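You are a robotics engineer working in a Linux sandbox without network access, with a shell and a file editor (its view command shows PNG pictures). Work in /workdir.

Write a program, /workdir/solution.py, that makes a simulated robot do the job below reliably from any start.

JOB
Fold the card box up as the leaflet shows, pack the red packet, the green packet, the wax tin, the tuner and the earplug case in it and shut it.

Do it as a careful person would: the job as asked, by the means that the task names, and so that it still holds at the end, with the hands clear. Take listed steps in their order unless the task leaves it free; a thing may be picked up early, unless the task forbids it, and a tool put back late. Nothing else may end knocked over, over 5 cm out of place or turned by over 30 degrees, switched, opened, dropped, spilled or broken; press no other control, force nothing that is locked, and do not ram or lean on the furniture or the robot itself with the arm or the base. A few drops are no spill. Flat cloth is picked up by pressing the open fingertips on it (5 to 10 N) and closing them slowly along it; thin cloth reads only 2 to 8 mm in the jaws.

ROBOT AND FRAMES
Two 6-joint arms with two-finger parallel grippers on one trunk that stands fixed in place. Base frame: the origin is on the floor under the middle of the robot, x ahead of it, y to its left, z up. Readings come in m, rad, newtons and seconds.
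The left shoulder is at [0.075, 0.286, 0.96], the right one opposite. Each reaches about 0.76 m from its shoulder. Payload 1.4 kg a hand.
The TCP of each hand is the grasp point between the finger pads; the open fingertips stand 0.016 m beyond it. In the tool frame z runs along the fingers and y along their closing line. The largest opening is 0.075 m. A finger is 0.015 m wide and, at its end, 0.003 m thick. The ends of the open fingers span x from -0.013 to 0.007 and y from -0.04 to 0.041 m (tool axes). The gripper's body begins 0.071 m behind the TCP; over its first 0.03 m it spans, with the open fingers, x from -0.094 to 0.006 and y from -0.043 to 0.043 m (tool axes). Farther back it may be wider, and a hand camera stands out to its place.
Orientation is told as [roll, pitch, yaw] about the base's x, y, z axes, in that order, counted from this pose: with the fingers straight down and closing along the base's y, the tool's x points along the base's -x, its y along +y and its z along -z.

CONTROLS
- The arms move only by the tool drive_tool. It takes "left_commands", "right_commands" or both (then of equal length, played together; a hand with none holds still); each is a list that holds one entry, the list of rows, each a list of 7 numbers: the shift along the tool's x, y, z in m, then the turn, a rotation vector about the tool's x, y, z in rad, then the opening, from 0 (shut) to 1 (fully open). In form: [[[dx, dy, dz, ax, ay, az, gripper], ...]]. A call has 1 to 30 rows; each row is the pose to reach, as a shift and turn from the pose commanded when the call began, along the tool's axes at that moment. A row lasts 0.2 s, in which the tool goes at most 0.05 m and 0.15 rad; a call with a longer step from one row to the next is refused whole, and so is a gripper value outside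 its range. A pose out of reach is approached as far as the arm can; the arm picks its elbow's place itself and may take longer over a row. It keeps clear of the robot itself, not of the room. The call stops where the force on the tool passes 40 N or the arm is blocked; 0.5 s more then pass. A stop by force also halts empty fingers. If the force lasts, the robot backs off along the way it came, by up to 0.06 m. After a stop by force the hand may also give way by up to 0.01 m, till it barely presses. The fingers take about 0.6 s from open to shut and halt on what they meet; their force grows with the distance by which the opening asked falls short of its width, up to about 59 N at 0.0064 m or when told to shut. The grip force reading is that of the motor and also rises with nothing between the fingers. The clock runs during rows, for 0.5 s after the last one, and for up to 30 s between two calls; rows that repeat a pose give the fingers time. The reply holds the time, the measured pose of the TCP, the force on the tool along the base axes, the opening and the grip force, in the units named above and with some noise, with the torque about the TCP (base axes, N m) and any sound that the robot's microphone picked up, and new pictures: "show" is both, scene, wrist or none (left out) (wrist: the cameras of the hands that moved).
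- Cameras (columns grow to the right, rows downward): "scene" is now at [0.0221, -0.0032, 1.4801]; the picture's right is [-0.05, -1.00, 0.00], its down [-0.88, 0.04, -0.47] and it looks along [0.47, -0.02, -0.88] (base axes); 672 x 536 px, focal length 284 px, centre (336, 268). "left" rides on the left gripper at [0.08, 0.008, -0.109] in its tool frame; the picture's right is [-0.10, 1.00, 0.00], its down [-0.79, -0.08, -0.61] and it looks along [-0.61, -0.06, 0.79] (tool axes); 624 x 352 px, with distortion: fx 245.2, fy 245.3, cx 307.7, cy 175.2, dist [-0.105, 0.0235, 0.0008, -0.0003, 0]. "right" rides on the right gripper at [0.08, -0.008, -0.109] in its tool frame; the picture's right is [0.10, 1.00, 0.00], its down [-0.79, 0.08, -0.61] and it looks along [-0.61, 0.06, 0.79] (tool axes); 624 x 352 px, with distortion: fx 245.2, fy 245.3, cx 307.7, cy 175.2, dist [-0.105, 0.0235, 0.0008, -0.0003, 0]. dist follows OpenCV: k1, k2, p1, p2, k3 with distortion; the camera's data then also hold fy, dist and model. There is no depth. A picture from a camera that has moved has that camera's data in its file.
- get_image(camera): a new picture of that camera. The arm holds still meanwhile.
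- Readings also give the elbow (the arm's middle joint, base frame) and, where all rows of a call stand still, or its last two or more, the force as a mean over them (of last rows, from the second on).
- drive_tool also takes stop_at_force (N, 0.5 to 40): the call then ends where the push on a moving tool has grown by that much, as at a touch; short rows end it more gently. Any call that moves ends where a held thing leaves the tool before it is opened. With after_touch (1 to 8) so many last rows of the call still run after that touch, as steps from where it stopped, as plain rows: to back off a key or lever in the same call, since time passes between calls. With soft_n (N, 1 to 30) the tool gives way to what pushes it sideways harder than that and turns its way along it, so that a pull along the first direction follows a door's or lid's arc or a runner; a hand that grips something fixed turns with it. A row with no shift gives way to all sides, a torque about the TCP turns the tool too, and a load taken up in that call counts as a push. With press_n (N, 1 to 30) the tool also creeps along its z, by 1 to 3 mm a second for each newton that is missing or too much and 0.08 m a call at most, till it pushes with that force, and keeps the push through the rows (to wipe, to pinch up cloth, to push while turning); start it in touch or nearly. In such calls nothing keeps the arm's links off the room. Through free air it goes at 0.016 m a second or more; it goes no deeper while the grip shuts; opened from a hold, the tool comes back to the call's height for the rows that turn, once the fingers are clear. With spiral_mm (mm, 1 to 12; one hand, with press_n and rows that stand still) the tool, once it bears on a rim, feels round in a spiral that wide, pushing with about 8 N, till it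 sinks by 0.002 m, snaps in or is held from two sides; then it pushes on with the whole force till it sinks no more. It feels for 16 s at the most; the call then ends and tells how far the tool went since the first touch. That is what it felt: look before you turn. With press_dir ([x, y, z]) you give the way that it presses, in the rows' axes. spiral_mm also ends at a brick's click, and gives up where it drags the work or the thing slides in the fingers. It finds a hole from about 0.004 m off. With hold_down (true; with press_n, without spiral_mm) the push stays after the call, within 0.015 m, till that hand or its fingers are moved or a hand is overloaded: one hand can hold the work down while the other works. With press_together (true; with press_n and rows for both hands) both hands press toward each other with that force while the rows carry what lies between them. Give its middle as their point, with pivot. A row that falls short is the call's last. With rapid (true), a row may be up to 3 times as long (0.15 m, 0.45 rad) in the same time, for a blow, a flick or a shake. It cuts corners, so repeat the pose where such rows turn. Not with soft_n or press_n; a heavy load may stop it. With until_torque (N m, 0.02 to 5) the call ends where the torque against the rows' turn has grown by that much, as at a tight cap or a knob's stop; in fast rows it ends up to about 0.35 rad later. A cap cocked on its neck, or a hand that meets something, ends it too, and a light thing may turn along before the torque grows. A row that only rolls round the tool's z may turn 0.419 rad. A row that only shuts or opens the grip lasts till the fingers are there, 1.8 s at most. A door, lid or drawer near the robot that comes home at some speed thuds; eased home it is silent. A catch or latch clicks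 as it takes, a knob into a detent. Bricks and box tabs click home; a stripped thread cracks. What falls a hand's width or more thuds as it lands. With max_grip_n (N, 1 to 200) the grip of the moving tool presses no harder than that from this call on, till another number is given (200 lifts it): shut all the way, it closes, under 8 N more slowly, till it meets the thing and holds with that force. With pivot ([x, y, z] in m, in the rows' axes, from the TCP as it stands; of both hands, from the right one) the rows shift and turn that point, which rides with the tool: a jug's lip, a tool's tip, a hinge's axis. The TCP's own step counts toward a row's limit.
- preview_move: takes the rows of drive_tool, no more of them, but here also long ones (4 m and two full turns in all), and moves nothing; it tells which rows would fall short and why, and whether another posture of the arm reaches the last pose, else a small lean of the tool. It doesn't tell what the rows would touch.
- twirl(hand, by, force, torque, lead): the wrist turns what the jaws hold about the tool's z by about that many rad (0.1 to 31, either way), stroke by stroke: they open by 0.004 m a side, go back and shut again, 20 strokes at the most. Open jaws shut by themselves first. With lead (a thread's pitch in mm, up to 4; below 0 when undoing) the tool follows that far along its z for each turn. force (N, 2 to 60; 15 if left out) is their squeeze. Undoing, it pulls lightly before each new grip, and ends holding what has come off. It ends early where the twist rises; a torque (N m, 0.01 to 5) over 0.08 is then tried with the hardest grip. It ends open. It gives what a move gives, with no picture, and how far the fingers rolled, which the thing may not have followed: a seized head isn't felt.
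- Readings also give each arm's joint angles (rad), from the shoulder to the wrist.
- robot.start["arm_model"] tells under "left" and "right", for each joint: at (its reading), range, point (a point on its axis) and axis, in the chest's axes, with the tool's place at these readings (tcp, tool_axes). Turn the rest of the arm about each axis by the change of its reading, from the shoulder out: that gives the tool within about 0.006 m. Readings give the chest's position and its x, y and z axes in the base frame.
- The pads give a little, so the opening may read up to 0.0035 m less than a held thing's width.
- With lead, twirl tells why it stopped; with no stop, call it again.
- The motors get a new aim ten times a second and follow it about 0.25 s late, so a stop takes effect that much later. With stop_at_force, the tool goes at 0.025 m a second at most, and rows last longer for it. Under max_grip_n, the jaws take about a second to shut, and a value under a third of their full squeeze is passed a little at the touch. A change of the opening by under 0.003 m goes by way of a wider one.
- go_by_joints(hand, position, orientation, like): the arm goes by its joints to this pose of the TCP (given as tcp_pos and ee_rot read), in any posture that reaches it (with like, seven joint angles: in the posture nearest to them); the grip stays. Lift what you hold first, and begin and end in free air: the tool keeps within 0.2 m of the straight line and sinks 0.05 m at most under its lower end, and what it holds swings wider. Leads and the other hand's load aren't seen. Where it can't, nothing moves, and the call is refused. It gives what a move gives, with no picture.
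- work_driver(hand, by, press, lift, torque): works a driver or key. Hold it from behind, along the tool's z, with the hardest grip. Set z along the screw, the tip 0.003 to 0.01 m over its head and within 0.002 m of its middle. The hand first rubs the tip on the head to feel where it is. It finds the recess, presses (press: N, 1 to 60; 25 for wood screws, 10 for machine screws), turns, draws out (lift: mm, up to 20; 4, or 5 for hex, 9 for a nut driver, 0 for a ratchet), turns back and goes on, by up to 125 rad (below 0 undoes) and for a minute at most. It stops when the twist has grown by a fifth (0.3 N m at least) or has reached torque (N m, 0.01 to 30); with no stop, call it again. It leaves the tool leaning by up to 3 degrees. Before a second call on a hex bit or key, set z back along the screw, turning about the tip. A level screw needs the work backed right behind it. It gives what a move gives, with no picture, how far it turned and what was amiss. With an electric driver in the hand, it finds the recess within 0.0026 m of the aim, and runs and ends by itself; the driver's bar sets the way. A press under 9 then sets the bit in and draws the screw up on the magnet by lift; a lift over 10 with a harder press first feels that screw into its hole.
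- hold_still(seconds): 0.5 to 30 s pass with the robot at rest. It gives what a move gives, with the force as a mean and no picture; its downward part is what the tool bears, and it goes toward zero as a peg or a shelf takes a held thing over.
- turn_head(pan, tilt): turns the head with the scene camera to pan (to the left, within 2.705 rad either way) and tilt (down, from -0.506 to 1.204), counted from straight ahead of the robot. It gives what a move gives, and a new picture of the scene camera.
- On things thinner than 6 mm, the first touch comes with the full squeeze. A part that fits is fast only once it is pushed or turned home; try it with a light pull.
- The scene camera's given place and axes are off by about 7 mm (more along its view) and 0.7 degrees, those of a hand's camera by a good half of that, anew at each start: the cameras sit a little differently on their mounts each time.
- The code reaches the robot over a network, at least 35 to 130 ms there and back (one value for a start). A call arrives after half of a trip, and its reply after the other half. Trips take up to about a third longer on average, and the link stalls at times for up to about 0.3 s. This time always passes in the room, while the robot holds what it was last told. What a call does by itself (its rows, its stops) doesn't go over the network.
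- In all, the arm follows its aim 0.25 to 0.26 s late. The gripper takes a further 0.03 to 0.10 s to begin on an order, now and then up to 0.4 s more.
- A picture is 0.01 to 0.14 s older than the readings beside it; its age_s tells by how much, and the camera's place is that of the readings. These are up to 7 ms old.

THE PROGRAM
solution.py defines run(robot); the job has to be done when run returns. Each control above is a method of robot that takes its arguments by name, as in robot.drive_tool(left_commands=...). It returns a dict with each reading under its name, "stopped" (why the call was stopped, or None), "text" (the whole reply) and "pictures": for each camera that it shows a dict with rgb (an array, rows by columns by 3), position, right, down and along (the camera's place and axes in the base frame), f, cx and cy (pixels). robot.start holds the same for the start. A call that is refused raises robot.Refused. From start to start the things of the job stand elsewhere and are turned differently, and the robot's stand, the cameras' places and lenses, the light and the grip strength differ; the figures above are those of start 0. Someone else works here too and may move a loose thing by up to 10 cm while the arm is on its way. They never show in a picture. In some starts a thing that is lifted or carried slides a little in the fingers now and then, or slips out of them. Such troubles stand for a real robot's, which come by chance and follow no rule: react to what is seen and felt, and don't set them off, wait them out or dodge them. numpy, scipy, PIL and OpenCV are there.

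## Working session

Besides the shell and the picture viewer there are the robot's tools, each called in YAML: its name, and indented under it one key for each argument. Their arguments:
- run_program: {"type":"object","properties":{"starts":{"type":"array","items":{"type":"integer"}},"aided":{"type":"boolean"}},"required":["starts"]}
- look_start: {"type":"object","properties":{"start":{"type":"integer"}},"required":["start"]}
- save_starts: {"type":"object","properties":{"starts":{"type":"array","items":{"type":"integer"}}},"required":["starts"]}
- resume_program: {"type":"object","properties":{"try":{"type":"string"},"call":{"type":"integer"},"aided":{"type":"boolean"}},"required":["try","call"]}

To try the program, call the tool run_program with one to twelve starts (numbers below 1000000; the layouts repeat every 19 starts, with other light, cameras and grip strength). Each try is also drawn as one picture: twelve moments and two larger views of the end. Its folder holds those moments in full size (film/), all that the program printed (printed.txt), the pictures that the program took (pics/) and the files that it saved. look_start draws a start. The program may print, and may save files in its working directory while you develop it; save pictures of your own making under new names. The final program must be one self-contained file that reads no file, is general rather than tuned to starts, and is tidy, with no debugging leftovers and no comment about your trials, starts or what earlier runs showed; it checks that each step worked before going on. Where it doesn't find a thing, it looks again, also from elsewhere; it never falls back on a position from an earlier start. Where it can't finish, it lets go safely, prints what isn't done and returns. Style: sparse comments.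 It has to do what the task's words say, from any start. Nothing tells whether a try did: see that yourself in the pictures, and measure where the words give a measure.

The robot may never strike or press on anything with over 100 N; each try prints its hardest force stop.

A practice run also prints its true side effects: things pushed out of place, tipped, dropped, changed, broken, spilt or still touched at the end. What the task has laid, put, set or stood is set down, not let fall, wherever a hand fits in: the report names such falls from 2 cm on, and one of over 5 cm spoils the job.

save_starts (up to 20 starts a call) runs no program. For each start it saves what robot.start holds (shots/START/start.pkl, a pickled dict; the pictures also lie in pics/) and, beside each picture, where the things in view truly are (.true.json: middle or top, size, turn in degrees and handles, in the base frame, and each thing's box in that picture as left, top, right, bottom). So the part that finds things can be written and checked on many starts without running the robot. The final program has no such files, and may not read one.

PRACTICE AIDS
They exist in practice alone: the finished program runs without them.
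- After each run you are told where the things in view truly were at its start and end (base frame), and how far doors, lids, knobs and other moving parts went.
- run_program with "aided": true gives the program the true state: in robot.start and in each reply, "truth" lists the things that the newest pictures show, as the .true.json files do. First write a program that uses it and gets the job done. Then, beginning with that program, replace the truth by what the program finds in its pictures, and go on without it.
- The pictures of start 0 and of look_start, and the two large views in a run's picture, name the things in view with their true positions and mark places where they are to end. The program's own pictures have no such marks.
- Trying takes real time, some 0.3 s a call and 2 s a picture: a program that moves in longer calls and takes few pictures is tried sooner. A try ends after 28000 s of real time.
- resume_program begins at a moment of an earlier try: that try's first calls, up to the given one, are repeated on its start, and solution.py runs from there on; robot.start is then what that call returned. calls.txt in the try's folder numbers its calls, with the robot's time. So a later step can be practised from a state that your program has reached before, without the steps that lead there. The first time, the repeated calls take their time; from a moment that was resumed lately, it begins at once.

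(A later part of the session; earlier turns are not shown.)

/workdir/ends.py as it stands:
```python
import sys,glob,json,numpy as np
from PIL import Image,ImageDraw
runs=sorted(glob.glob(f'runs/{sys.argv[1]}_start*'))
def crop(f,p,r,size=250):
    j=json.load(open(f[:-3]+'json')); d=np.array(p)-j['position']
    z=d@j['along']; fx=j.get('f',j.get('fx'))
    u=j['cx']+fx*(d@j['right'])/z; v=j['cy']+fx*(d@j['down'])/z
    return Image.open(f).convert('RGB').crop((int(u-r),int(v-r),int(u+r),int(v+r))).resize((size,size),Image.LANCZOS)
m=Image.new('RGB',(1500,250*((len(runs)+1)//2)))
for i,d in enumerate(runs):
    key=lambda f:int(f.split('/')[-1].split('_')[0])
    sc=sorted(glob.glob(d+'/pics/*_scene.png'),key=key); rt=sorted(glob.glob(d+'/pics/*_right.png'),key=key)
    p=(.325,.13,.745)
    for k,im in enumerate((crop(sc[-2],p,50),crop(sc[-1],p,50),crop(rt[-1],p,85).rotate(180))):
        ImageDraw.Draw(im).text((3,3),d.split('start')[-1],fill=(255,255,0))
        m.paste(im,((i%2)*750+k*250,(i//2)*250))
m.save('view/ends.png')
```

run_program:
  starts: [600,601,602,603,604,605,606,607,608,609]

```text
start 600: the program ran to its end; ended at 1565 s after 637 calls; force stops 1, the hardest at 40 N; side effects: none; picture: runs/118_start600/film.png
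truly, at the start (base frame, m): card box middle [0.365, 0.049, 0.721], turned -61.0 degrees; red packet middle [0.338, -0.286, 0.734], turned 88.0 degrees; card box inside top [0.367, 0.05, 0.723], turned -61.0 degrees; green packet middle [0.342, -0.197, 0.734], turned 88.0 degrees; wax tin middle [0.408, -0.291, 0.734], turned 88.0 degrees; tuner middle [0.412, -0.201, 0.734], turned 88.0 degrees; earplug case middle [0.478, -0.249, 0.734], turned 88.0 degrees; card box front wall middle [0.283, 0.003, 0.721], turned to -0.0 degrees (shut 90.0, open 0.0); card box wall top middle [0.26, -0.01, 0.721], turned to -0.0 degrees (shut 90.0, open 0.0); card box inner wall middle [0.238, -0.022, 0.721], turned to 0.0 degrees (shut 90.0, open 0.0); card box right front ear middle [0.336, -0.098, 0.721], turned to -0.0 degrees (shut 90.0, open 0.0); card box left front ear middle [0.225, 0.101, 0.721], turned to -0.0 degrees (shut 90.0, open 0.0); card box right side middle [0.421, -0.05, 0.721], turned to 0.0 degrees (shut 90.0, open 0.0); card box left side middle [0.309, 0.149, 0.721], turned to 0.0 degrees (shut 90.0, open 0.0); goods tray middle [0.41, -0.246, 0.726], turned 88.0 degrees; card box back wall middle [0.447, 0.095, 0.721], turned to -0.0 degrees (shut 90.0, open 0.0)
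truly, at the end (base frame, m): card box inside top [0.324, 0.126, 0.723], turned -7.0 degrees; goods tray middle [0.41, -0.246, 0.726], turned 88.0 degrees; card box wall top middle [0.315, 0.056, 0.767], turned to 90.2 degrees (shut 90.0, open 0.0); card box back wall middle [0.333, 0.196, 0.744], turned to 87.3 degrees (shut 90.0, open 0.0); card box front wall middle [0.315, 0.053, 0.744], turned to 89.3 degrees (shut 90.0, open 0.0); card box inner wall middle [0.316, 0.06, 0.744], turned to 88.9 degrees (shut 90.0, open 0.0); card box lid flap middle [0.316, 0.064, 0.744], turned to 84.9 degrees (shut 90.0, open 0.0); card box lid middle [0.325, 0.131, 0.764], turned to 94.7 degrees (shut 90.0, open 0.0); card box left lid wing middle [0.238, 0.14, 0.747], turned to 89.0 degrees (shut 90.0, open 0.0); card box left side middle [0.233, 0.136, 0.744], turned to 89.6 degrees (shut 90.0, open 0.0); card box right side middle [0.415, 0.113, 0.744], turned to 89.6 degrees (shut 90.0, open 0.0); orange t-shirt middle [0.648, 0.522, 0.755], its own corners (two of the hem, then the upper outer ends) [[0.653, 0.602, 0.722], [0.671, 0.527, 0.721], [0.55, 0.506, 0.721], [0.721, 0.582, 0.723]], the middle of its top edge [0.596, 0.43, 0.722], 17% lying open
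truly, parts that move: card box front wall turns from 90 (shut) to 0 (open) degrees: -0 at the start, -0.3 to 93.9 on the way, 89.3 at the end; card box wall top turns from 90 (shut) to 0 (open) degrees: -0 at the start, -0 to 117.1 on the way, 90.2 at the end; card box inner wall turns from 90 (shut) to 0 (open) degrees: 0 at the start, -1 to 110.4 on the way, 88.9 at the end; card box right front ear turns from 90 (shut) to 0 (open) degrees: -0 at the start, -5.6 to 121.8 on the way, 89.6 at the end; card box left front ear turns from 90 (shut) to 0 (open) degrees: -0 at the start, -5.5 to 126.5 on the way, 89.6 at the end; card box right side turns from 90 (shut) to 0 (open) degrees: 0 at the start, 0 to 138.4 on the way, 89.6 at the end; card box left side turns from 90 (shut) to 0 (open) degrees: 0 at the start, 0 to 138.4 on the way, 89.6 at the end; card box back wall turns from 90 (shut) to 0 (open) degrees: -0 at the start, -1.2 to 90.6 on the way, 87.3 at the end
locking the front wall: stopped in row 2 (left hand): the force on the tool passed its limit at 40 N (the readings are from after the stop); the commanded pose is now the measured one
packing the earplug case: it is not to be seen
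The box is folded, packed and shut.

start 601: the program ran to its end; ended at 1462 s after 585 calls; force stops 0; side effects: none; picture: runs/118_start601/film.png
truly, at the start (base frame, m): card box middle [0.393, 0.236, 0.721], turned -80.0 degrees; red packet middle [0.514, -0.126, 0.734], turned -71.0 degrees; card box inside top [0.395, 0.236, 0.723], turned -80.0 degrees; green packet middle [0.543, -0.21, 0.734], turned -71.0 degrees; wax tin middle [0.448, -0.147, 0.734], turned -71.0 degrees; tuner middle [0.476, -0.232, 0.734], turned -71.0 degrees; earplug case middle [0.398, -0.211, 0.734], turned -71.0 degrees; goods tray middle [0.462, -0.189, 0.726], turned -71.0 degrees; card box right front ear middle [0.317, 0.108, 0.721], turned to -0.0 degrees (shut 90.0, open 0.0); card box front wall middle [0.3, 0.221, 0.721], turned to -0.0 degrees (shut 90.0, open 0.0); card box wall top middle [0.275, 0.216, 0.721], turned to -0.0 degrees (shut 90.0, open 0.0); card box inner wall middle [0.25, 0.212, 0.721], turned to 0.0 degrees (shut 90.0, open 0.0); card box right side middle [0.412, 0.124, 0.721], turned to 0.0 degrees (shut 90.0, open 0.0); card box left front ear middle [0.279, 0.333, 0.721], turned to -0.0 degrees (shut 90.0, open 0.0); card box right back ear middle [0.504, 0.139, 0.721], turned to 0.0 degrees (shut 90.0, open 0.0); card box back wall middle [0.486, 0.252, 0.721], turned to -0.0 degrees (shut 90.0, open 0.0)
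truly, at the end (base frame, m): card box inside top [0.333, 0.124, 0.723], turned -7.0 degrees; card box wall top middle [0.324, 0.054, 0.766], turned to 90.9 degrees (shut 90.0, open 0.0); card box front wall middle [0.324, 0.051, 0.744], turned to 89.3 degrees (shut 90.0, open 0.0); card box inner wall middle [0.325, 0.058, 0.744], turned to 88.2 degrees (shut 90.0, open 0.0); goods tray middle [0.462, -0.189, 0.726], turned -71.0 degrees; card box lid flap middle [0.325, 0.062, 0.742], turned to 84.3 degrees (shut 90.0, open 0.0); card box back wall middle [0.341, 0.194, 0.744], turned to 87.4 degrees (shut 90.0, open 0.0); card box lid middle [0.333, 0.129, 0.763], turned to 95.3 degrees (shut 90.0, open 0.0); card box left side middle [0.241, 0.133, 0.744], turned to 89.7 degrees (shut 90.0, open 0.0); card box left lid wing middle [0.246, 0.137, 0.746], turned to 89.2 degrees (shut 90.0, open 0.0); card box right side middle [0.423, 0.111, 0.744], turned to 89.7 degrees (shut 90.0, open 0.0)
truly, parts that move: card box right front ear turns from 90 (shut) to 0 (open) degrees: -0 at the start, -5.5 to 127.1 on the way, 89.6 at the end; card box front wall turns from 90 (shut) to 0 (open) degrees: -0 at the start, -1 to 93.7 on the way, 89.3 at the end; card box wall top turns from 90 (shut) to 0 (open) degrees: -0 at the start, -0 to 113 on the way, 90.9 at the end; card box inner wall turns from 90 (shut) to 0 (open) degrees: 0 at the start, 0 to 109.1 on the way, 88.2 at the end; card box right side turns from 90 (shut) to 0 (open) degrees: 0 at the start, 0 to 138.4 on the way, 89.7 at the end; card box left front ear turns from 90 (shut) to 0 (open) degrees: -0 at the start, -5.9 to 127.1 on the way, 89.6 at the end; card box right back ear turns from 90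 (shut) to 0 (open) degrees: 0 at the start, -5.7 to 146 on the way, 89.4 at the end; card box back wall turns from 90 (shut) to 0 (open) degrees: -0 at the start, -1 to 90.6 on the way, 87.4 at the end
The box is folded, packed and shut.

start 602: the program ran to its end; ended at 1427 s after 566 calls; force stops 0; side effects: none; picture: runs/118_start602/film.png
truly, at the start (base frame, m): card box middle [0.37, 0.085, 0.721], turned -83.0 degrees; red packet middle [0.399, -0.206, 0.734], turned -14.0 degrees; card box inside top [0.371, 0.085, 0.723], turned -83.0 degrees; green packet middle [0.485, -0.228, 0.734], turned -14.0 degrees; wax tin middle [0.379, -0.273, 0.734], turned -14.0 degrees; tuner middle [0.466, -0.295, 0.734], turned -14.0 degrees; earplug case middle [0.406, -0.35, 0.734], turned -14.0 degrees; card box right front ear middle [0.288, -0.041, 0.721], turned to -0.0 degrees (shut 90.0, open 0.0); card box front wall middle [0.276, 0.073, 0.721], turned to -0.0 degrees (shut 90.0, open 0.0); card box wall top middle [0.25, 0.069, 0.721], turned to -0.0 degrees (shut 90.0, open 0.0); card box inner wall middle [0.225, 0.066, 0.721], turned to 0.0 degrees (shut 90.0, open 0.0); goods tray middle [0.423, -0.284, 0.726], turned -14.0 degrees; card box right side middle [0.384, -0.029, 0.721], turned to 0.0 degrees (shut 90.0, open 0.0); card box left front ear middle [0.259, 0.185, 0.721], turned to -0.0 degrees (shut 90.0, open 0.0); card box right back ear middle [0.477, -0.017, 0.721], turned to 0.0 degrees (shut 90.0, open 0.0); card box back wall middle [0.463, 0.096, 0.721], turned to -0.0 degrees (shut 90.0, open 0.0)
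truly, at the end (base frame, m): card box middle [0.34, 0.122, 0.721], turned -5.0 degrees; card box inside top [0.34, 0.123, 0.723], turned -5.0 degrees; goods tray middle [0.423, -0.284, 0.726], turned -14.0 degrees; card box wall top middle [0.333, 0.053, 0.766], turned to 90.7 degrees (shut 90.0, open 0.0); card box front wall middle [0.333, 0.05, 0.744], turned to 89.3 degrees (shut 90.0, open 0.0); card box back wall middle [0.346, 0.194, 0.744], turned to 87.4 degrees (shut 90.0, open 0.0); card box inner wall middle [0.333, 0.057, 0.744], turned to 88.4 degrees (shut 90.0, open 0.0); card box lid flap middle [0.334, 0.062, 0.744], turned to 85.0 degrees (shut 90.0, open 0.0); card box lid middle [0.34, 0.129, 0.764], turned to 94.6 degrees (shut 90.0, open 0.0); card box left lid wing middle [0.253, 0.135, 0.747], turned to 89.2 degrees (shut 90.0, open 0.0); card box left side middle [0.248, 0.13, 0.744], turned to 89.6 degrees (shut 90.0, open 0.0); card box right side middle [0.431, 0.113, 0.744], turned to 89.6 degrees (shut 90.0, open 0.0); orange t-shirt middle [0.648, 0.522, 0.755], its own corners (two of the hem, then the upper outer ends) [[0.653, 0.602, 0.722], [0.671, 0.527, 0.721], [0.549, 0.507, 0.721], [0.721, 0.582, 0.723]], the middle of its top edge [0.596, 0.43, 0.722], 17% lying open
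truly, parts that move: card box right front ear turns from 90 (shut) to 0 (open) degrees: -0 at the start, -5.9 to 119.4 on the way, 89.6 at the end; card box front wall turns from 90 (shut) to 0 (open) degrees: -0 at the start, -0.2 to 94.1 on the way, 89.3 at the end; card box wall top turns from 90 (shut) to 0 (open) degrees: -0 at the start, -0 to 114.1 on the way, 90.7 at the end; card box inner wall turns from 90 (shut) to 0 (open) degrees: 0 at the start, 0 to 110.8 on the way, 88.4 at the end; card box right side turns from 90 (shut) to 0 (open) degrees: 0 at the start, 0 to 138.6 on the way, 89.6 at the end; card box left front ear turns from 90 (shut) to 0 (open) degrees: -0 at the start, -5.9 to 129.4 on the way, 89.6 at the end; card box right back ear turns from 90 (shut) to 0 (open) degrees: 0 at the start, -6.1 to 144.9 on the way, 89.4 at the end; card box back wall turns from 90 (shut) to 0 (open) degrees: -0 at the start, -1.8 to 90.6 on the way, 87.4 at the end
The box is folded, packed and shut.

start 603: the program ran to its end; ended at 1565 s after 633 calls; force stops 0; side effects: none; picture: runs/118_start603/film.png
truly, at the start (base frame, m): card box middle [0.35, 0.199, 0.721], turned -63.0 degrees; red packet middle [0.359, -0.051, 0.734], turned -24.0 degrees; card box inside top [0.352, 0.2, 0.723], turned -63.0 degrees; green packet middle [0.44, -0.087, 0.734], turned -24.0 degrees; wax tin middle [0.329, -0.114, 0.734], turned -24.0 degrees; tuner middle [0.411, -0.151, 0.734], turned -24.0 degrees; earplug case middle [0.343, -0.195, 0.734], turned -24.0 degrees; card box right side middle [0.403, 0.098, 0.721], turned to 0.0 degrees (shut 90.0, open 0.0); card box front wall middle [0.267, 0.156, 0.721], turned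 to -0.0 degrees (shut 90.0, open 0.0); card box back wall middle [0.434, 0.243, 0.721], turned to -0.0 degrees (shut 90.0, open 0.0); goods tray middle [0.37, -0.132, 0.726], turned -24.0 degrees; card box right front ear middle [0.317, 0.054, 0.721], turned to -0.0 degrees (shut 90.0, open 0.0); card box wall top middle [0.244, 0.144, 0.721], turned to -0.0 degrees (shut 90.0, open 0.0); card box right back ear middle [0.486, 0.141, 0.721], turned to 0.0 degrees (shut 90.0, open 0.0); card box inner wall middle [0.221, 0.132, 0.721], turned to 0.0 degrees (shut 90.0, open 0.0); card box left side middle [0.298, 0.301, 0.721], turned to 0.0 degrees (shut 90.0, open 0.0)
truly, at the end (base frame, m): card box inside top [0.348, 0.133, 0.723], turned -6.0 degrees; goods tray middle [0.37, -0.132, 0.726], turned -24.0 degrees; card box wall top middle [0.341, 0.063, 0.767], turned to 82.0 degrees (shut 90.0, open 0.0); card box front wall middle [0.341, 0.059, 0.744], turned to 89.4 degrees (shut 90.0, open 0.0); card box back wall middle [0.355, 0.203, 0.744], turned to 87.3 degrees (shut 90.0, open 0.0); card box inner wall middle [0.342, 0.066, 0.745], turned to 97.0 degrees (shut 90.0, open 0.0); card box lid flap middle [0.342, 0.071, 0.746], turned to 85.9 degrees (shut 90.0, open 0.0); card box left lid wing middle [0.262, 0.144, 0.748], turned to 89.4 degrees (shut 90.0, open 0.0); card box lid middle [0.349, 0.138, 0.765], turned to 93.7 degrees (shut 90.0, open 0.0); card box left side middle [0.257, 0.14, 0.744], turned to 89.4 degrees (shut 90.0, open 0.0); card box right side middle [0.439, 0.122, 0.744], turned to 89.4 degrees (shut 90.0, open 0.0); orange t-shirt middle [0.648, 0.622, 0.755], its own corners (two of the hem, then the upper outer ends) [[0.653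, 0.702, 0.722], [0.671, 0.627, 0.721], [0.55, 0.605, 0.721], [0.721, 0.682, 0.723]], the middle of its top edge [0.596, 0.53, 0.722], 17% lying open
truly, parts that move: card box right side turns from 90 (shut) to 0 (open) degrees: 0 at the start, 0 to 138.8 on the way, 89.4 at the end; card box front wall turns from 90 (shut) to 0 (open) degrees: -0 at the start, -0.2 to 93.8 on the way, 89.4 at the end; card box back wall turns from 90 (shut) to 0 (open) degrees: -0 at the start, -1.3 to 90.6 on the way, 87.3 at the end; card box right front ear turns from 90 (shut) to 0 (open) degrees: -0 at the start, -6.2 to 120.1 on the way, 89.6 at the end; card box wall top turns from 90 (shut) to 0 (open) degrees: -0 at the start, -0 to 114.5 on the way, 82 at the end; card box right back ear turns from 90 (shut) to 0 (open) degrees: 0 at the start, -6.4 to 143.7 on the way, 89.4 at the end; card box inner wall turns from 90 (shut) to 0 (open) degrees: 0 at the start, 0 to 111.8 on the way, 97 at the end; card box left side turns from 90 (shut) to 0 (open) degrees: 0 at the start, 0 to 138.6 on the way, 89.4 at the end
locking the front wall: stopped in row 11 (right hand): the arm was blocked; the commanded pose is now the measured one
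The box is folded, packed and shut.

start 604: the program ran to its end; ended at 1877 s after 748 calls; force stops 0; side effects: none; picture: runs/118_start604/film.png
truly, at the start (base frame, m): card box middle [0.49, 0.204, 0.721], turned -14.0 degrees; red packet middle [0.369, -0.111, 0.734], turned 41.0 degrees; card box inside top [0.491, 0.205, 0.723], turned -14.0 degrees; green packet middle [0.436, -0.053, 0.734], turned 41.0 degrees; wax tin middle [0.413, -0.165, 0.734], turned 41.0 degrees; tuner middle [0.481, -0.107, 0.734], turned 41.0 degrees; earplug case middle [0.491, -0.187, 0.734], turned 41.0 degrees; card box left front ear middle [0.356, 0.138, 0.721], turned to -0.0 degrees (shut 90.0, open 0.0); card box left side middle [0.38, 0.232, 0.721], turned to 0.0 degrees (shut 90.0, open 0.0); card box wall top middle [0.46, 0.087, 0.721], turned to -0.0 degrees (shut 90.0, open 0.0); card box inner wall middle [0.454, 0.063, 0.721], turned to 0.0 degrees (shut 90.0, open 0.0); card box front wall middle [0.467, 0.112, 0.721], turned to -0.0 degrees (shut 90.0, open 0.0); card box left back ear middle [0.403, 0.323, 0.721], turned to 0.0 degrees (shut 90.0, open 0.0); card box back wall middle [0.514, 0.295, 0.721], turned to -0.0 degrees (shut 90.0, open 0.0); card box right front ear middle [0.576, 0.081, 0.721], turned to -0.0 degrees (shut 90.0, open 0.0); goods tray middle [0.447, -0.136, 0.726], turned 41.0 degrees
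truly, at the end (base frame, m): card box middle [0.327, 0.117, 0.721], turned -6.0 degrees; card box inside top [0.327, 0.118, 0.723], turned -6.0 degrees; card box wall top middle [0.319, 0.048, 0.767], turned to 83.6 degrees (shut 90.0, open 0.0); card box front wall middle [0.319, 0.045, 0.744], turned to 89.4 degrees (shut 90.0, open 0.0); card box inner wall middle [0.32, 0.052, 0.745], turned to 95.4 degrees (shut 90.0, open 0.0); goods tray middle [0.447, -0.136, 0.726], turned 41.0 degrees; card box lid flap middle [0.32, 0.057, 0.744], turned to 85.0 degrees (shut 90.0, open 0.0); card box back wall middle [0.335, 0.189, 0.744], turned to 87.3 degrees (shut 90.0, open 0.0); card box lid middle [0.328, 0.124, 0.764], turned to 94.6 degrees (shut 90.0, open 0.0); card box left side middle [0.236, 0.127, 0.744], turned to 89.6 degrees (shut 90.0, open 0.0); card box left lid wing middle [0.241, 0.131, 0.747], turned to 89.4 degrees (shut 90.0, open 0.0); card box right side middle [0.418, 0.106, 0.744], turned to 89.6 degrees (shut 90.0, open 0.0)
truly, parts that move: card box left front ear turns from 90 (shut) to 0 (open) degrees: -0 at the start, -5.4 to 122.1 on the way, 89.6 at the end; card box left side turns from 90 (shut) to 0 (open) degrees: 0 at the start, 0 to 138.3 on the way, 89.6 at the end; card box wall top turns from 90 (shut) to 0 (open) degrees: -0 at the start, -0 to 118 on the way, 83.6 at the end; card box inner wall turns from 90 (shut) to 0 (open) degrees: 0 at the start, 0 to 111.8 on the way, 95.4 at the end; card box front wall turns from 90 (shut) to 0 (open) degrees: -0 at the start, -0.2 to 94.1 on the way, 89.4 at the end; card box left back ear turns from 90 (shut) to 0 (open) degrees: 0 at the start, -5.6 to 154.1 on the way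, 89.4 at the end; card box back wall turns from 90 (shut) to 0 (open) degrees: -0 at the start, -1.4 to 90.6 on the way, 87.3 at the end; card box right front ear turns from 90 (shut) to 0 (open) degrees: -0 at the start, -5.7 to 119.1 on the way, 89.6 at the end
locking the front wall: a move fell short
folding the left wing: the card is not between the fingers
The box is folded, packed and shut.

start 605: the program ran to its end; ended at 1470 s after 579 calls; force stops 0; side effects: none; picture: runs/118_start605/film.png
truly, at the start (base frame, m): card box middle [0.463, 0.27, 0.721], turned 9.0 degrees; red packet middle [0.438, -0.123, 0.734], turned 15.0 degrees; card box inside top [0.463, 0.272, 0.723], turned 9.0 degrees; green packet middle [0.524, -0.101, 0.734], turned 15.0 degrees; wax tin middle [0.453, -0.192, 0.734], turned 15.0 degrees; tuner middle [0.54, -0.169, 0.734], turned 15.0 degrees; earplug case middle [0.514, -0.246, 0.734], turned 15.0 degrees; card box left front ear middle [0.365, 0.157, 0.721], turned to -0.0 degrees (shut 90.0, open 0.0); card box left side middle [0.35, 0.252, 0.721], turned to 0.0 degrees (shut 90.0, open 0.0); card box front wall middle [0.477, 0.177, 0.721], turned to -0.0 degrees (shut 90.0, open 0.0); card box wall top middle [0.481, 0.151, 0.721], turned to -0.0 degrees (shut 90.0, open 0.0); card box inner wall middle [0.485, 0.126, 0.721], turned to 0.0 degrees (shut 90.0, open 0.0); card box left back ear middle [0.336, 0.345, 0.721], turned to 0.0 degrees (shut 90.0, open 0.0); card box back wall middle [0.448, 0.363, 0.721], turned to -0.0 degrees (shut 90.0, open 0.0); card box right front ear middle [0.59, 0.192, 0.721], turned to -0.0 degrees (shut 90.0, open 0.0); card box right side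 middle [0.576, 0.287, 0.721], turned to 0.0 degrees (shut 90.0, open 0.0)
truly, at the end (base frame, m): card box middle [0.312, 0.121, 0.721], turned -7.0 degrees; card box inside top [0.313, 0.123, 0.723], turned -7.0 degrees; card box back wall middle [0.321, 0.193, 0.744], turned to 87.3 degrees (shut 90.0, open 0.0); card box wall top middle [0.304, 0.053, 0.766], turned to 90.9 degrees (shut 90.0, open 0.0); card box front wall middle [0.304, 0.05, 0.744], turned to 89.3 degrees (shut 90.0, open 0.0); card box inner wall middle [0.305, 0.057, 0.744], turned to 88.2 degrees (shut 90.0, open 0.0); goods tray middle [0.497, -0.181, 0.726], turned 15.0 degrees; card box lid flap middle [0.305, 0.061, 0.744], turned to 84.9 degrees (shut 90.0, open 0.0); card box lid middle [0.313, 0.128, 0.764], turned to 94.7 degrees (shut 90.0, open 0.0); card box left lid wing middle [0.226, 0.136, 0.747], turned to 89.3 degrees (shut 90.0, open 0.0); card box left side middle [0.221, 0.132, 0.744], turned to 89.6 degrees (shut 90.0, open 0.0); card box right side middle [0.403, 0.11, 0.744], turned to 89.6 degrees (shut 90.0, open 0.0)
truly, parts that move: card box left front ear turns from 90 (shut) to 0 (open) degrees: -0 at the start, -6.3 to 123 on the way, 89.6 at the end; card box left side turns from 90 (shut) to 0 (open) degrees: 0 at the start, -0.1 to 138.8 on the way, 89.6 at the end; card box front wall turns from 90 (shut) to 0 (open) degrees: -0 at the start, -0.2 to 93.4 on the way, 89.3 at the end; card box wall top turns from 90 (shut) to 0 (open) degrees: -0 at the start, -0 to 117.8 on the way, 90.9 at the end; card box inner wall turns from 90 (shut) to 0 (open) degrees: 0 at the start, 0 to 110.1 on the way, 88.2 at the end; card box left back ear turns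 from 90 (shut) to 0 (open) degrees: 0 at the start, -6.5 to 161.1 on the way, 89.4 at the end; card box back wall turns from 90 (shut) to 0 (open) degrees: -0 at the start, -1.9 to 90.6 on the way, 87.3 at the end; card box right front ear turns from 90 (shut) to 0 (open) degrees: -0 at the start, -6 to 128 on the way, 89.6 at the end
The box is folded, packed and shut.

start 606: the program ran to its end; ended at 1631 s after 640 calls; force stops 0; side effects: none; picture: runs/118_start606/film.png
truly, at the start (base frame, m): card box middle [0.404, 0.243, 0.721], turned 14.0 degrees; red packet middle [0.384, -0.209, 0.734], turned 3.0 degrees; card box inside top [0.404, 0.244, 0.723], turned 14.0 degrees; green packet middle [0.473, -0.204, 0.734], turned 3.0 degrees; wax tin middle [0.386, -0.279, 0.734], turned 3.0 degrees; tuner middle [0.476, -0.274, 0.734], turned 3.0 degrees; earplug case middle [0.435, -0.344, 0.734], turned 3.0 degrees; card box left front ear middle [0.317, 0.122, 0.721], turned to -0.0 degrees (shut 90.0, open 0.0); goods tray middle [0.431, -0.276, 0.726], turned 3.0 degrees; card box inner wall middle [0.439, 0.101, 0.721], turned to 0.0 degrees (shut 90.0, open 0.0); card box wall top middle [0.433, 0.126, 0.721], turned to -0.0 degrees (shut 90.0, open 0.0); card box front wall middle [0.427, 0.151, 0.721], turned to -0.0 degrees (shut 90.0, open 0.0); card box left side middle [0.293, 0.215, 0.721], turned to 0.0 degrees (shut 90.0, open 0.0); card box left back ear middle [0.271, 0.306, 0.721], turned to 0.0 degrees (shut 90.0, open 0.0); card box right front ear middle [0.538, 0.176, 0.721], turned to -0.0 degrees (shut 90.0, open 0.0); card box back wall middle [0.382, 0.334, 0.721], turned to -0.0 degrees (shut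 90.0, open 0.0)
truly, at the end (base frame, m): card box middle [0.324, 0.125, 0.721], turned -6.0 degrees; card box inside top [0.324, 0.126, 0.723], turned -6.0 degrees; card box wall top middle [0.317, 0.057, 0.767], turned to 90.6 degrees (shut 90.0, open 0.0); card box front wall middle [0.317, 0.053, 0.744], turned to 89.4 degrees (shut 90.0, open 0.0); card box inner wall middle [0.318, 0.06, 0.744], turned to 88.5 degrees (shut 90.0, open 0.0); goods tray middle [0.431, -0.276, 0.726], turned 3.0 degrees; card box lid flap middle [0.318, 0.065, 0.742], turned to 84.4 degrees (shut 90.0, open 0.0); card box back wall middle [0.331, 0.197, 0.744], turned to 87.4 degrees (shut 90.0, open 0.0); card box lid middle [0.325, 0.132, 0.763], turned to 95.2 degrees (shut 90.0, open 0.0); card box left side middle [0.233, 0.134, 0.744], turned to 89.7 degrees (shut 90.0, open 0.0); card box left lid wing middle [0.237, 0.139, 0.746], turned to 88.1 degrees (shut 90.0, open 0.0); card box right side middle [0.415, 0.116, 0.744], turned to 89.8 degrees (shut 90.0, open 0.0); orange t-shirt middle [0.648, 0.572, 0.755], its own corners (two of the hem, then the upper outer ends) [[0.653, 0.652, 0.722], [0.671, 0.577, 0.721], [0.55, 0.555, 0.721], [0.721, 0.632, 0.723]], the middle of its top edge [0.596, 0.48, 0.722], 17% lying open
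truly, parts that move: card box left front ear turns from 90 (shut) to 0 (open) degrees: -0 at the start, -6.5 to 124.8 on the way, 89.6 at the end; card box inner wall turns from 90 (shut) to 0 (open) degrees: 0 at the start, -1.3 to 110.1 on the way, 88.5 at the end; card box wall top turns from 90 (shut) to 0 (open) degrees: -0 at the start, -0 to 113 on the way, 90.6 at the end; card box front wall turns from 90 (shut) to 0 (open) degrees: -0 at the start, -0.2 to 94.1 on the way, 89.4 at the end; card box left side turns from 90 (shut) to 0 (open) degrees: 0 at the start, -0.1 to 139 on the way, 89.7 at the end; card box left back ear turns from 90 (shut) to 0 (open) degrees: 0 at the start, -6.7 to 162.8 on the way, 89.5 at the end; card box right front ear turns from 90 (shut) to 0 (open) degrees: -0 at the start, -5.7 to 118.9 on the way, 89.6 at the end; card box back wall turns from 90 (shut) to 0 (open) degrees: -0 at the start, -1.4 to 90.7 on the way, 87.4 at the end
The box is folded, packed and shut.

start 607: the program ran to its end; ended at 1490 s after 573 calls; force stops 0; side effects: none; picture: runs/118_start607/film.png
truly, at the start (base frame, m): card box middle [0.393, 0.095, 0.721], turned -110.0 degrees; red packet middle [0.432, -0.2, 0.734], turned -105.0 degrees; card box inside top [0.394, 0.094, 0.723], turned -110.0 degrees; green packet middle [0.409, -0.286, 0.734], turned -105.0 degrees; wax tin middle [0.365, -0.18, 0.734], turned -105.0 degrees; tuner middle [0.342, -0.267, 0.734], turned -105.0 degrees; earplug case middle [0.288, -0.206, 0.734], turned -105.0 degrees; card box right front ear middle [0.263, 0.02, 0.721], turned to -0.0 degrees (shut 90.0, open 0.0); card box right side middle [0.354, -0.013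, 0.721], turned to 0.0 degrees (shut 90.0, open 0.0); goods tray middle [0.353, -0.223, 0.726], turned -105.0 degrees; card box front wall middle [0.304, 0.127, 0.721], turned to -0.0 degrees (shut 90.0, open 0.0); card box wall top middle [0.28, 0.135, 0.721], turned to -0.0 degrees (shut 90.0, open 0.0); card box inner wall middle [0.256, 0.144, 0.721], turned to 0.0 degrees (shut 90.0, open 0.0); card box right back ear middle [0.442, -0.044, 0.721], turned to 0.0 degrees (shut 90.0, open 0.0); card box back wall middle [0.481, 0.063, 0.721], turned to -0.0 degrees (shut 90.0, open 0.0); card box left front ear middle [0.34, 0.235, 0.721], turned to -0.0 degrees (shut 90.0, open 0.0)
truly, at the end (base frame, m): card box inside top [0.326, 0.125, 0.723], turned -6.0 degrees; goods tray middle [0.353, -0.223, 0.726], turned -105.0 degrees; card box wall top middle [0.319, 0.055, 0.767], turned to 90.3 degrees (shut 90.0, open 0.0); card box front wall middle [0.319, 0.052, 0.744], turned to 89.3 degrees (shut 90.0, open 0.0); card box inner wall middle [0.32, 0.059, 0.744], turned to 88.8 degrees (shut 90.0, open 0.0); card box back wall middle [0.334, 0.195, 0.744], turned to 87.4 degrees (shut 90.0, open 0.0); card box lid flap middle [0.32, 0.063, 0.742], turned to 84.3 degrees (shut 90.0, open 0.0); card box lid middle [0.327, 0.13, 0.763], turned to 95.2 degrees (shut 90.0, open 0.0); card box left lid wing middle [0.24, 0.137, 0.746], turned to 88.3 degrees (shut 90.0, open 0.0); card box left side middle [0.235, 0.133, 0.744], turned to 89.7 degrees (shut 90.0, open 0.0); card box right side middle [0.417, 0.114, 0.744], turned to 89.7 degrees (shut 90.0, open 0.0); orange t-shirt middle [0.648, 0.472, 0.755], its own corners (two of the hem, then the upper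 outer ends) [[0.653, 0.552, 0.722], [0.671, 0.477, 0.721], [0.549, 0.455, 0.721], [0.721, 0.532, 0.723]], the middle of its top edge [0.596, 0.38, 0.722], 17% lying open
truly, parts that move: card box right front ear turns from 90 (shut) to 0 (open) degrees: -0 at the start, -6.1 to 123.4 on the way, 89.6 at the end; card box right side turns from 90 (shut) to 0 (open) degrees: 0 at the start, -0.1 to 138.7 on the way, 89.7 at the end; card box front wall turns from 90 (shut) to 0 (open) degrees: -0 at the start, -0.3 to 93.9 on the way, 89.3 at the end; card box wall top turns from 90 (shut) to 0 (open) degrees: -0 at the start, -0 to 105.5 on the way, 90.3 at the end; card box inner wall turns from 90 (shut) to 0 (open) degrees: 0 at the start, 0 to 110 on the way, 88.8 at the end; card box right back ear turns from 90 (shut) to 0 (open) degrees: 0 at the start, -6.3 to 151.1 on the way, 89.5 at the end; card box back wall turns from 90 (shut) to 0 (open) degrees: -0 at the start, -1 to 90.7 on the way, 87.4 at the end; card box left front ear turns from 90 (shut) to 0 (open) degrees: -0 at the start, -6.6 to 129.1 on the way, 89.6 at the end
folding the right wing: the card is not between the fingers
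The box is folded, packed and shut.

start 608: the program ran to its end; ended at 1381 s after 555 calls; force stops 1, the hardest at 40 N; side effects: none; picture: runs/118_start608/film.png
truly, at the start (base frame, m): card box middle [0.404, 0.181, 0.721], turned -97.0 degrees; red packet middle [0.529, -0.194, 0.734], turned 172.0 degrees; card box inside top [0.406, 0.18, 0.723], turned -97.0 degrees; green packet middle [0.441, -0.182, 0.734], turned 172.0 degrees; wax tin middle [0.54, -0.125, 0.734], turned 172.0 degrees; tuner middle [0.451, -0.113, 0.734], turned 172.0 degrees; earplug case middle [0.505, -0.052, 0.734], turned 172.0 degrees; card box right front ear middle [0.294, 0.079, 0.721], turned to -0.0 degrees (shut 90.0, open 0.0); card box right side middle [0.39, 0.067, 0.721], turned to 0.0 degrees (shut 90.0, open 0.0); card box front wall middle [0.311, 0.192, 0.721], turned to -0.0 degrees (shut 90.0, open 0.0); card box wall top middle [0.285, 0.195, 0.721], turned to -0.0 degrees (shut 90.0, open 0.0); card box inner wall middle [0.26, 0.198, 0.721], turned to 0.0 degrees (shut 90.0, open 0.0); card box right back ear middle [0.483, 0.056, 0.721], turned to 0.0 degrees (shut 90.0, open 0.0); card box back wall middle [0.498, 0.169, 0.721], turned to -0.0 degrees (shut 90.0, open 0.0); card box left front ear middle [0.322, 0.306, 0.721], turned to -0.0 degrees (shut 90.0, open 0.0); card box left side middle [0.418, 0.294, 0.721], turned to 0.0 degrees (shut 90.0, open 0.0)
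truly, at the end (base frame, m): card box inside top [0.338, 0.128, 0.723], turned -7.0 degrees; card box back wall middle [0.347, 0.198, 0.744], turned to 87.4 degrees (shut 90.0, open 0.0); card box wall top middle [0.33, 0.058, 0.766], turned to 90.9 degrees (shut 90.0, open 0.0); card box front wall middle [0.329, 0.055, 0.744], turned to 89.4 degrees (shut 90.0, open 0.0); card box inner wall middle [0.33, 0.062, 0.744], turned to 88.2 degrees (shut 90.0, open 0.0); goods tray middle [0.496, -0.119, 0.726], turned 172.0 degrees; card box lid flap middle [0.331, 0.066, 0.744], turned to 85.4 degrees (shut 90.0, open 0.0); card box left lid wing middle [0.252, 0.141, 0.747], turned to 89.9 degrees (shut 90.0, open 0.0); card box lid middle [0.339, 0.133, 0.764], turned to 94.3 degrees (shut 90.0, open 0.0); card box left side middle [0.247, 0.137, 0.744], turned to 89.6 degrees (shut 90.0, open 0.0); card box right side middle [0.429, 0.115, 0.744], turned to 89.6 degrees (shut 90.0, open 0.0)
truly, parts that move: card box right front ear turns from 90 (shut) to 0 (open) degrees: -0 at the start, -5.3 to 128.4 on the way, 89.6 at the end; card box right side turns from 90 (shut) to 0 (open) degrees: 0 at the start, 0 to 138.2 on the way, 89.6 at the end; card box front wall turns from 90 (shut) to 0 (open) degrees: -0 at the start, -0.2 to 93.1 on the way, 89.4 at the end; card box wall top turns from 90 (shut) to 0 (open) degrees: -0 at the start, -0 to 120.7 on the way, 90.9 at the end; card box inner wall turns from 90 (shut) to 0 (open) degrees: 0 at the start, 0 to 110.5 on the way, 88.2 at the end; card box right back ear turns from 90 (shut) to 0 (open) degrees: 0 at the start, -5.5 to 145.9 on the way, 89.4 at the end; card box back wall turns from 90 (shut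) to 0 (open) degrees: -0 at the start, -1.9 to 90.6 on the way, 87.4 at the end; card box left front ear turns from 90 (shut) to 0 (open) degrees: -0 at the start, -5.2 to 129.2 on the way, 89.6 at the end
folding the left side: stopped in row 1 (left hand): the force on the tool passed its limit at 40 N (the readings are from after the stop); the commanded pose is now the measured one
The box is folded, packed and shut.

start 609: the program ran to its end; ended at 1399 s after 557 calls; force stops 0; side effects: none; picture: runs/118_start609/film.png
truly, at the start (base frame, m): card box middle [0.341, 0.06, 0.721], turned -71.0 degrees; red packet middle [0.331, -0.21, 0.734], turned 15.0 degrees; card box inside top [0.343, 0.061, 0.723], turned -71.0 degrees; green packet middle [0.417, -0.188, 0.734], turned 15.0 degrees; wax tin middle [0.347, -0.278, 0.734], turned 15.0 degrees; tuner middle [0.434, -0.256, 0.734], turned 15.0 degrees; earplug case middle [0.407, -0.333, 0.734], turned 15.0 degrees; card box front wall middle [0.252, 0.03, 0.721], turned to -0.0 degrees (shut 90.0, open 0.0); card box wall top middle [0.228, 0.021, 0.721], turned to -0.0 degrees (shut 90.0, open 0.0); card box inner wall middle [0.204, 0.013, 0.721], turned to 0.0 degrees (shut 90.0, open 0.0); card box right front ear middle [0.287, -0.079, 0.721], turned to -0.0 degrees (shut 90.0, open 0.0); card box right side middle [0.378, -0.048, 0.721], turned to 0.0 degrees (shut 90.0, open 0.0); card box left front ear middle [0.213, 0.137, 0.721], turned to -0.0 degrees (shut 90.0, open 0.0); card box left side middle [0.305, 0.168, 0.721], turned to 0.0 degrees (shut 90.0, open 0.0); goods tray middle [0.39, -0.267, 0.726], turned 15.0 degrees; card box back wall middle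 [0.431, 0.09, 0.721], turned to -0.0 degrees (shut 90.0, open 0.0)
truly, at the end (base frame, m): card box middle [0.328, 0.126, 0.721], turned -8.0 degrees; card box inside top [0.328, 0.127, 0.723], turned -8.0 degrees; goods tray middle [0.39, -0.267, 0.726], turned 15.0 degrees; card box wall top middle [0.318, 0.058, 0.767], turned to 90.6 degrees (shut 90.0, open 0.0); card box front wall middle [0.318, 0.054, 0.744], turned to 89.3 degrees (shut 90.0, open 0.0); card box inner wall middle [0.319, 0.062, 0.744], turned to 88.5 degrees (shut 90.0, open 0.0); card box lid flap middle [0.319, 0.066, 0.743], turned to 84.5 degrees (shut 90.0, open 0.0); card box back wall middle [0.338, 0.198, 0.744], turned to 87.4 degrees (shut 90.0, open 0.0); card box lid middle [0.328, 0.133, 0.764], turned to 95.1 degrees (shut 90.0, open 0.0); card box left lid wing middle [0.242, 0.143, 0.747], turned to 89.4 degrees (shut 90.0, open 0.0); card box left side middle [0.237, 0.138, 0.744], turned to 89.7 degrees (shut 90.0, open 0.0); card box right side middle [0.418, 0.113, 0.744], turned to 89.7 degrees (shut 90.0, open 0.0); orange t-shirt middle [0.648, 0.572, 0.755], its own corners (two of the hem, then the upper outer ends) [[0.653, 0.652, 0.722], [0.671, 0.577, 0.721], [0.55, 0.555, 0.721], [0.721, 0.632, 0.723]], the middle of its top edge [0.596, 0.48, 0.722], 17% lying open
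truly, parts that move: card box front wall turns from 90 (shut) to 0 (open) degrees: -0 at the start, -0.2 to 93.4 on the way, 89.3 at the end; card box wall top turns from 90 (shut) to 0 (open) degrees: -0 at the start, -0 to 110.9 on the way, 90.6 at the end; card box inner wall turns from 90 (shut) to 0 (open) degrees: 0 at the start, 0 to 110.2 on the way, 88.5 at the end; card box right front ear turns from 90 (shut) to 0 (open) degrees: -0 at the start, -5.4 to 126 on the way, 89.6 at the end; card box right side turns from 90 (shut) to 0 (open) degrees: 0 at the start, -0.1 to 138.3 on the way, 89.7 at the end; card box left front ear turns from 90 (shut) to 0 (open) degrees: -0 at the start, -6.1 to 129.4 on the way, 89.6 at the end; card box left side turns from 90 (shut) to 0 (open) degrees: 0 at the start, 0 to 138.7 on the way, 89.7 at the end; card box back wall turns from 90 (shut) to 0 (open) degrees: -0 at the start, -1.6 to 90.6 on the way, 87.4 at the end
The box is folded, packed and shut.
```

```bash
cd /workdir && cmp solution.py good/v6.py && echo same && wc -l solution.py && python ends.py 118 && ls view/ends.png
```

```text
same
1808 solution.py
view/ends.png
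```

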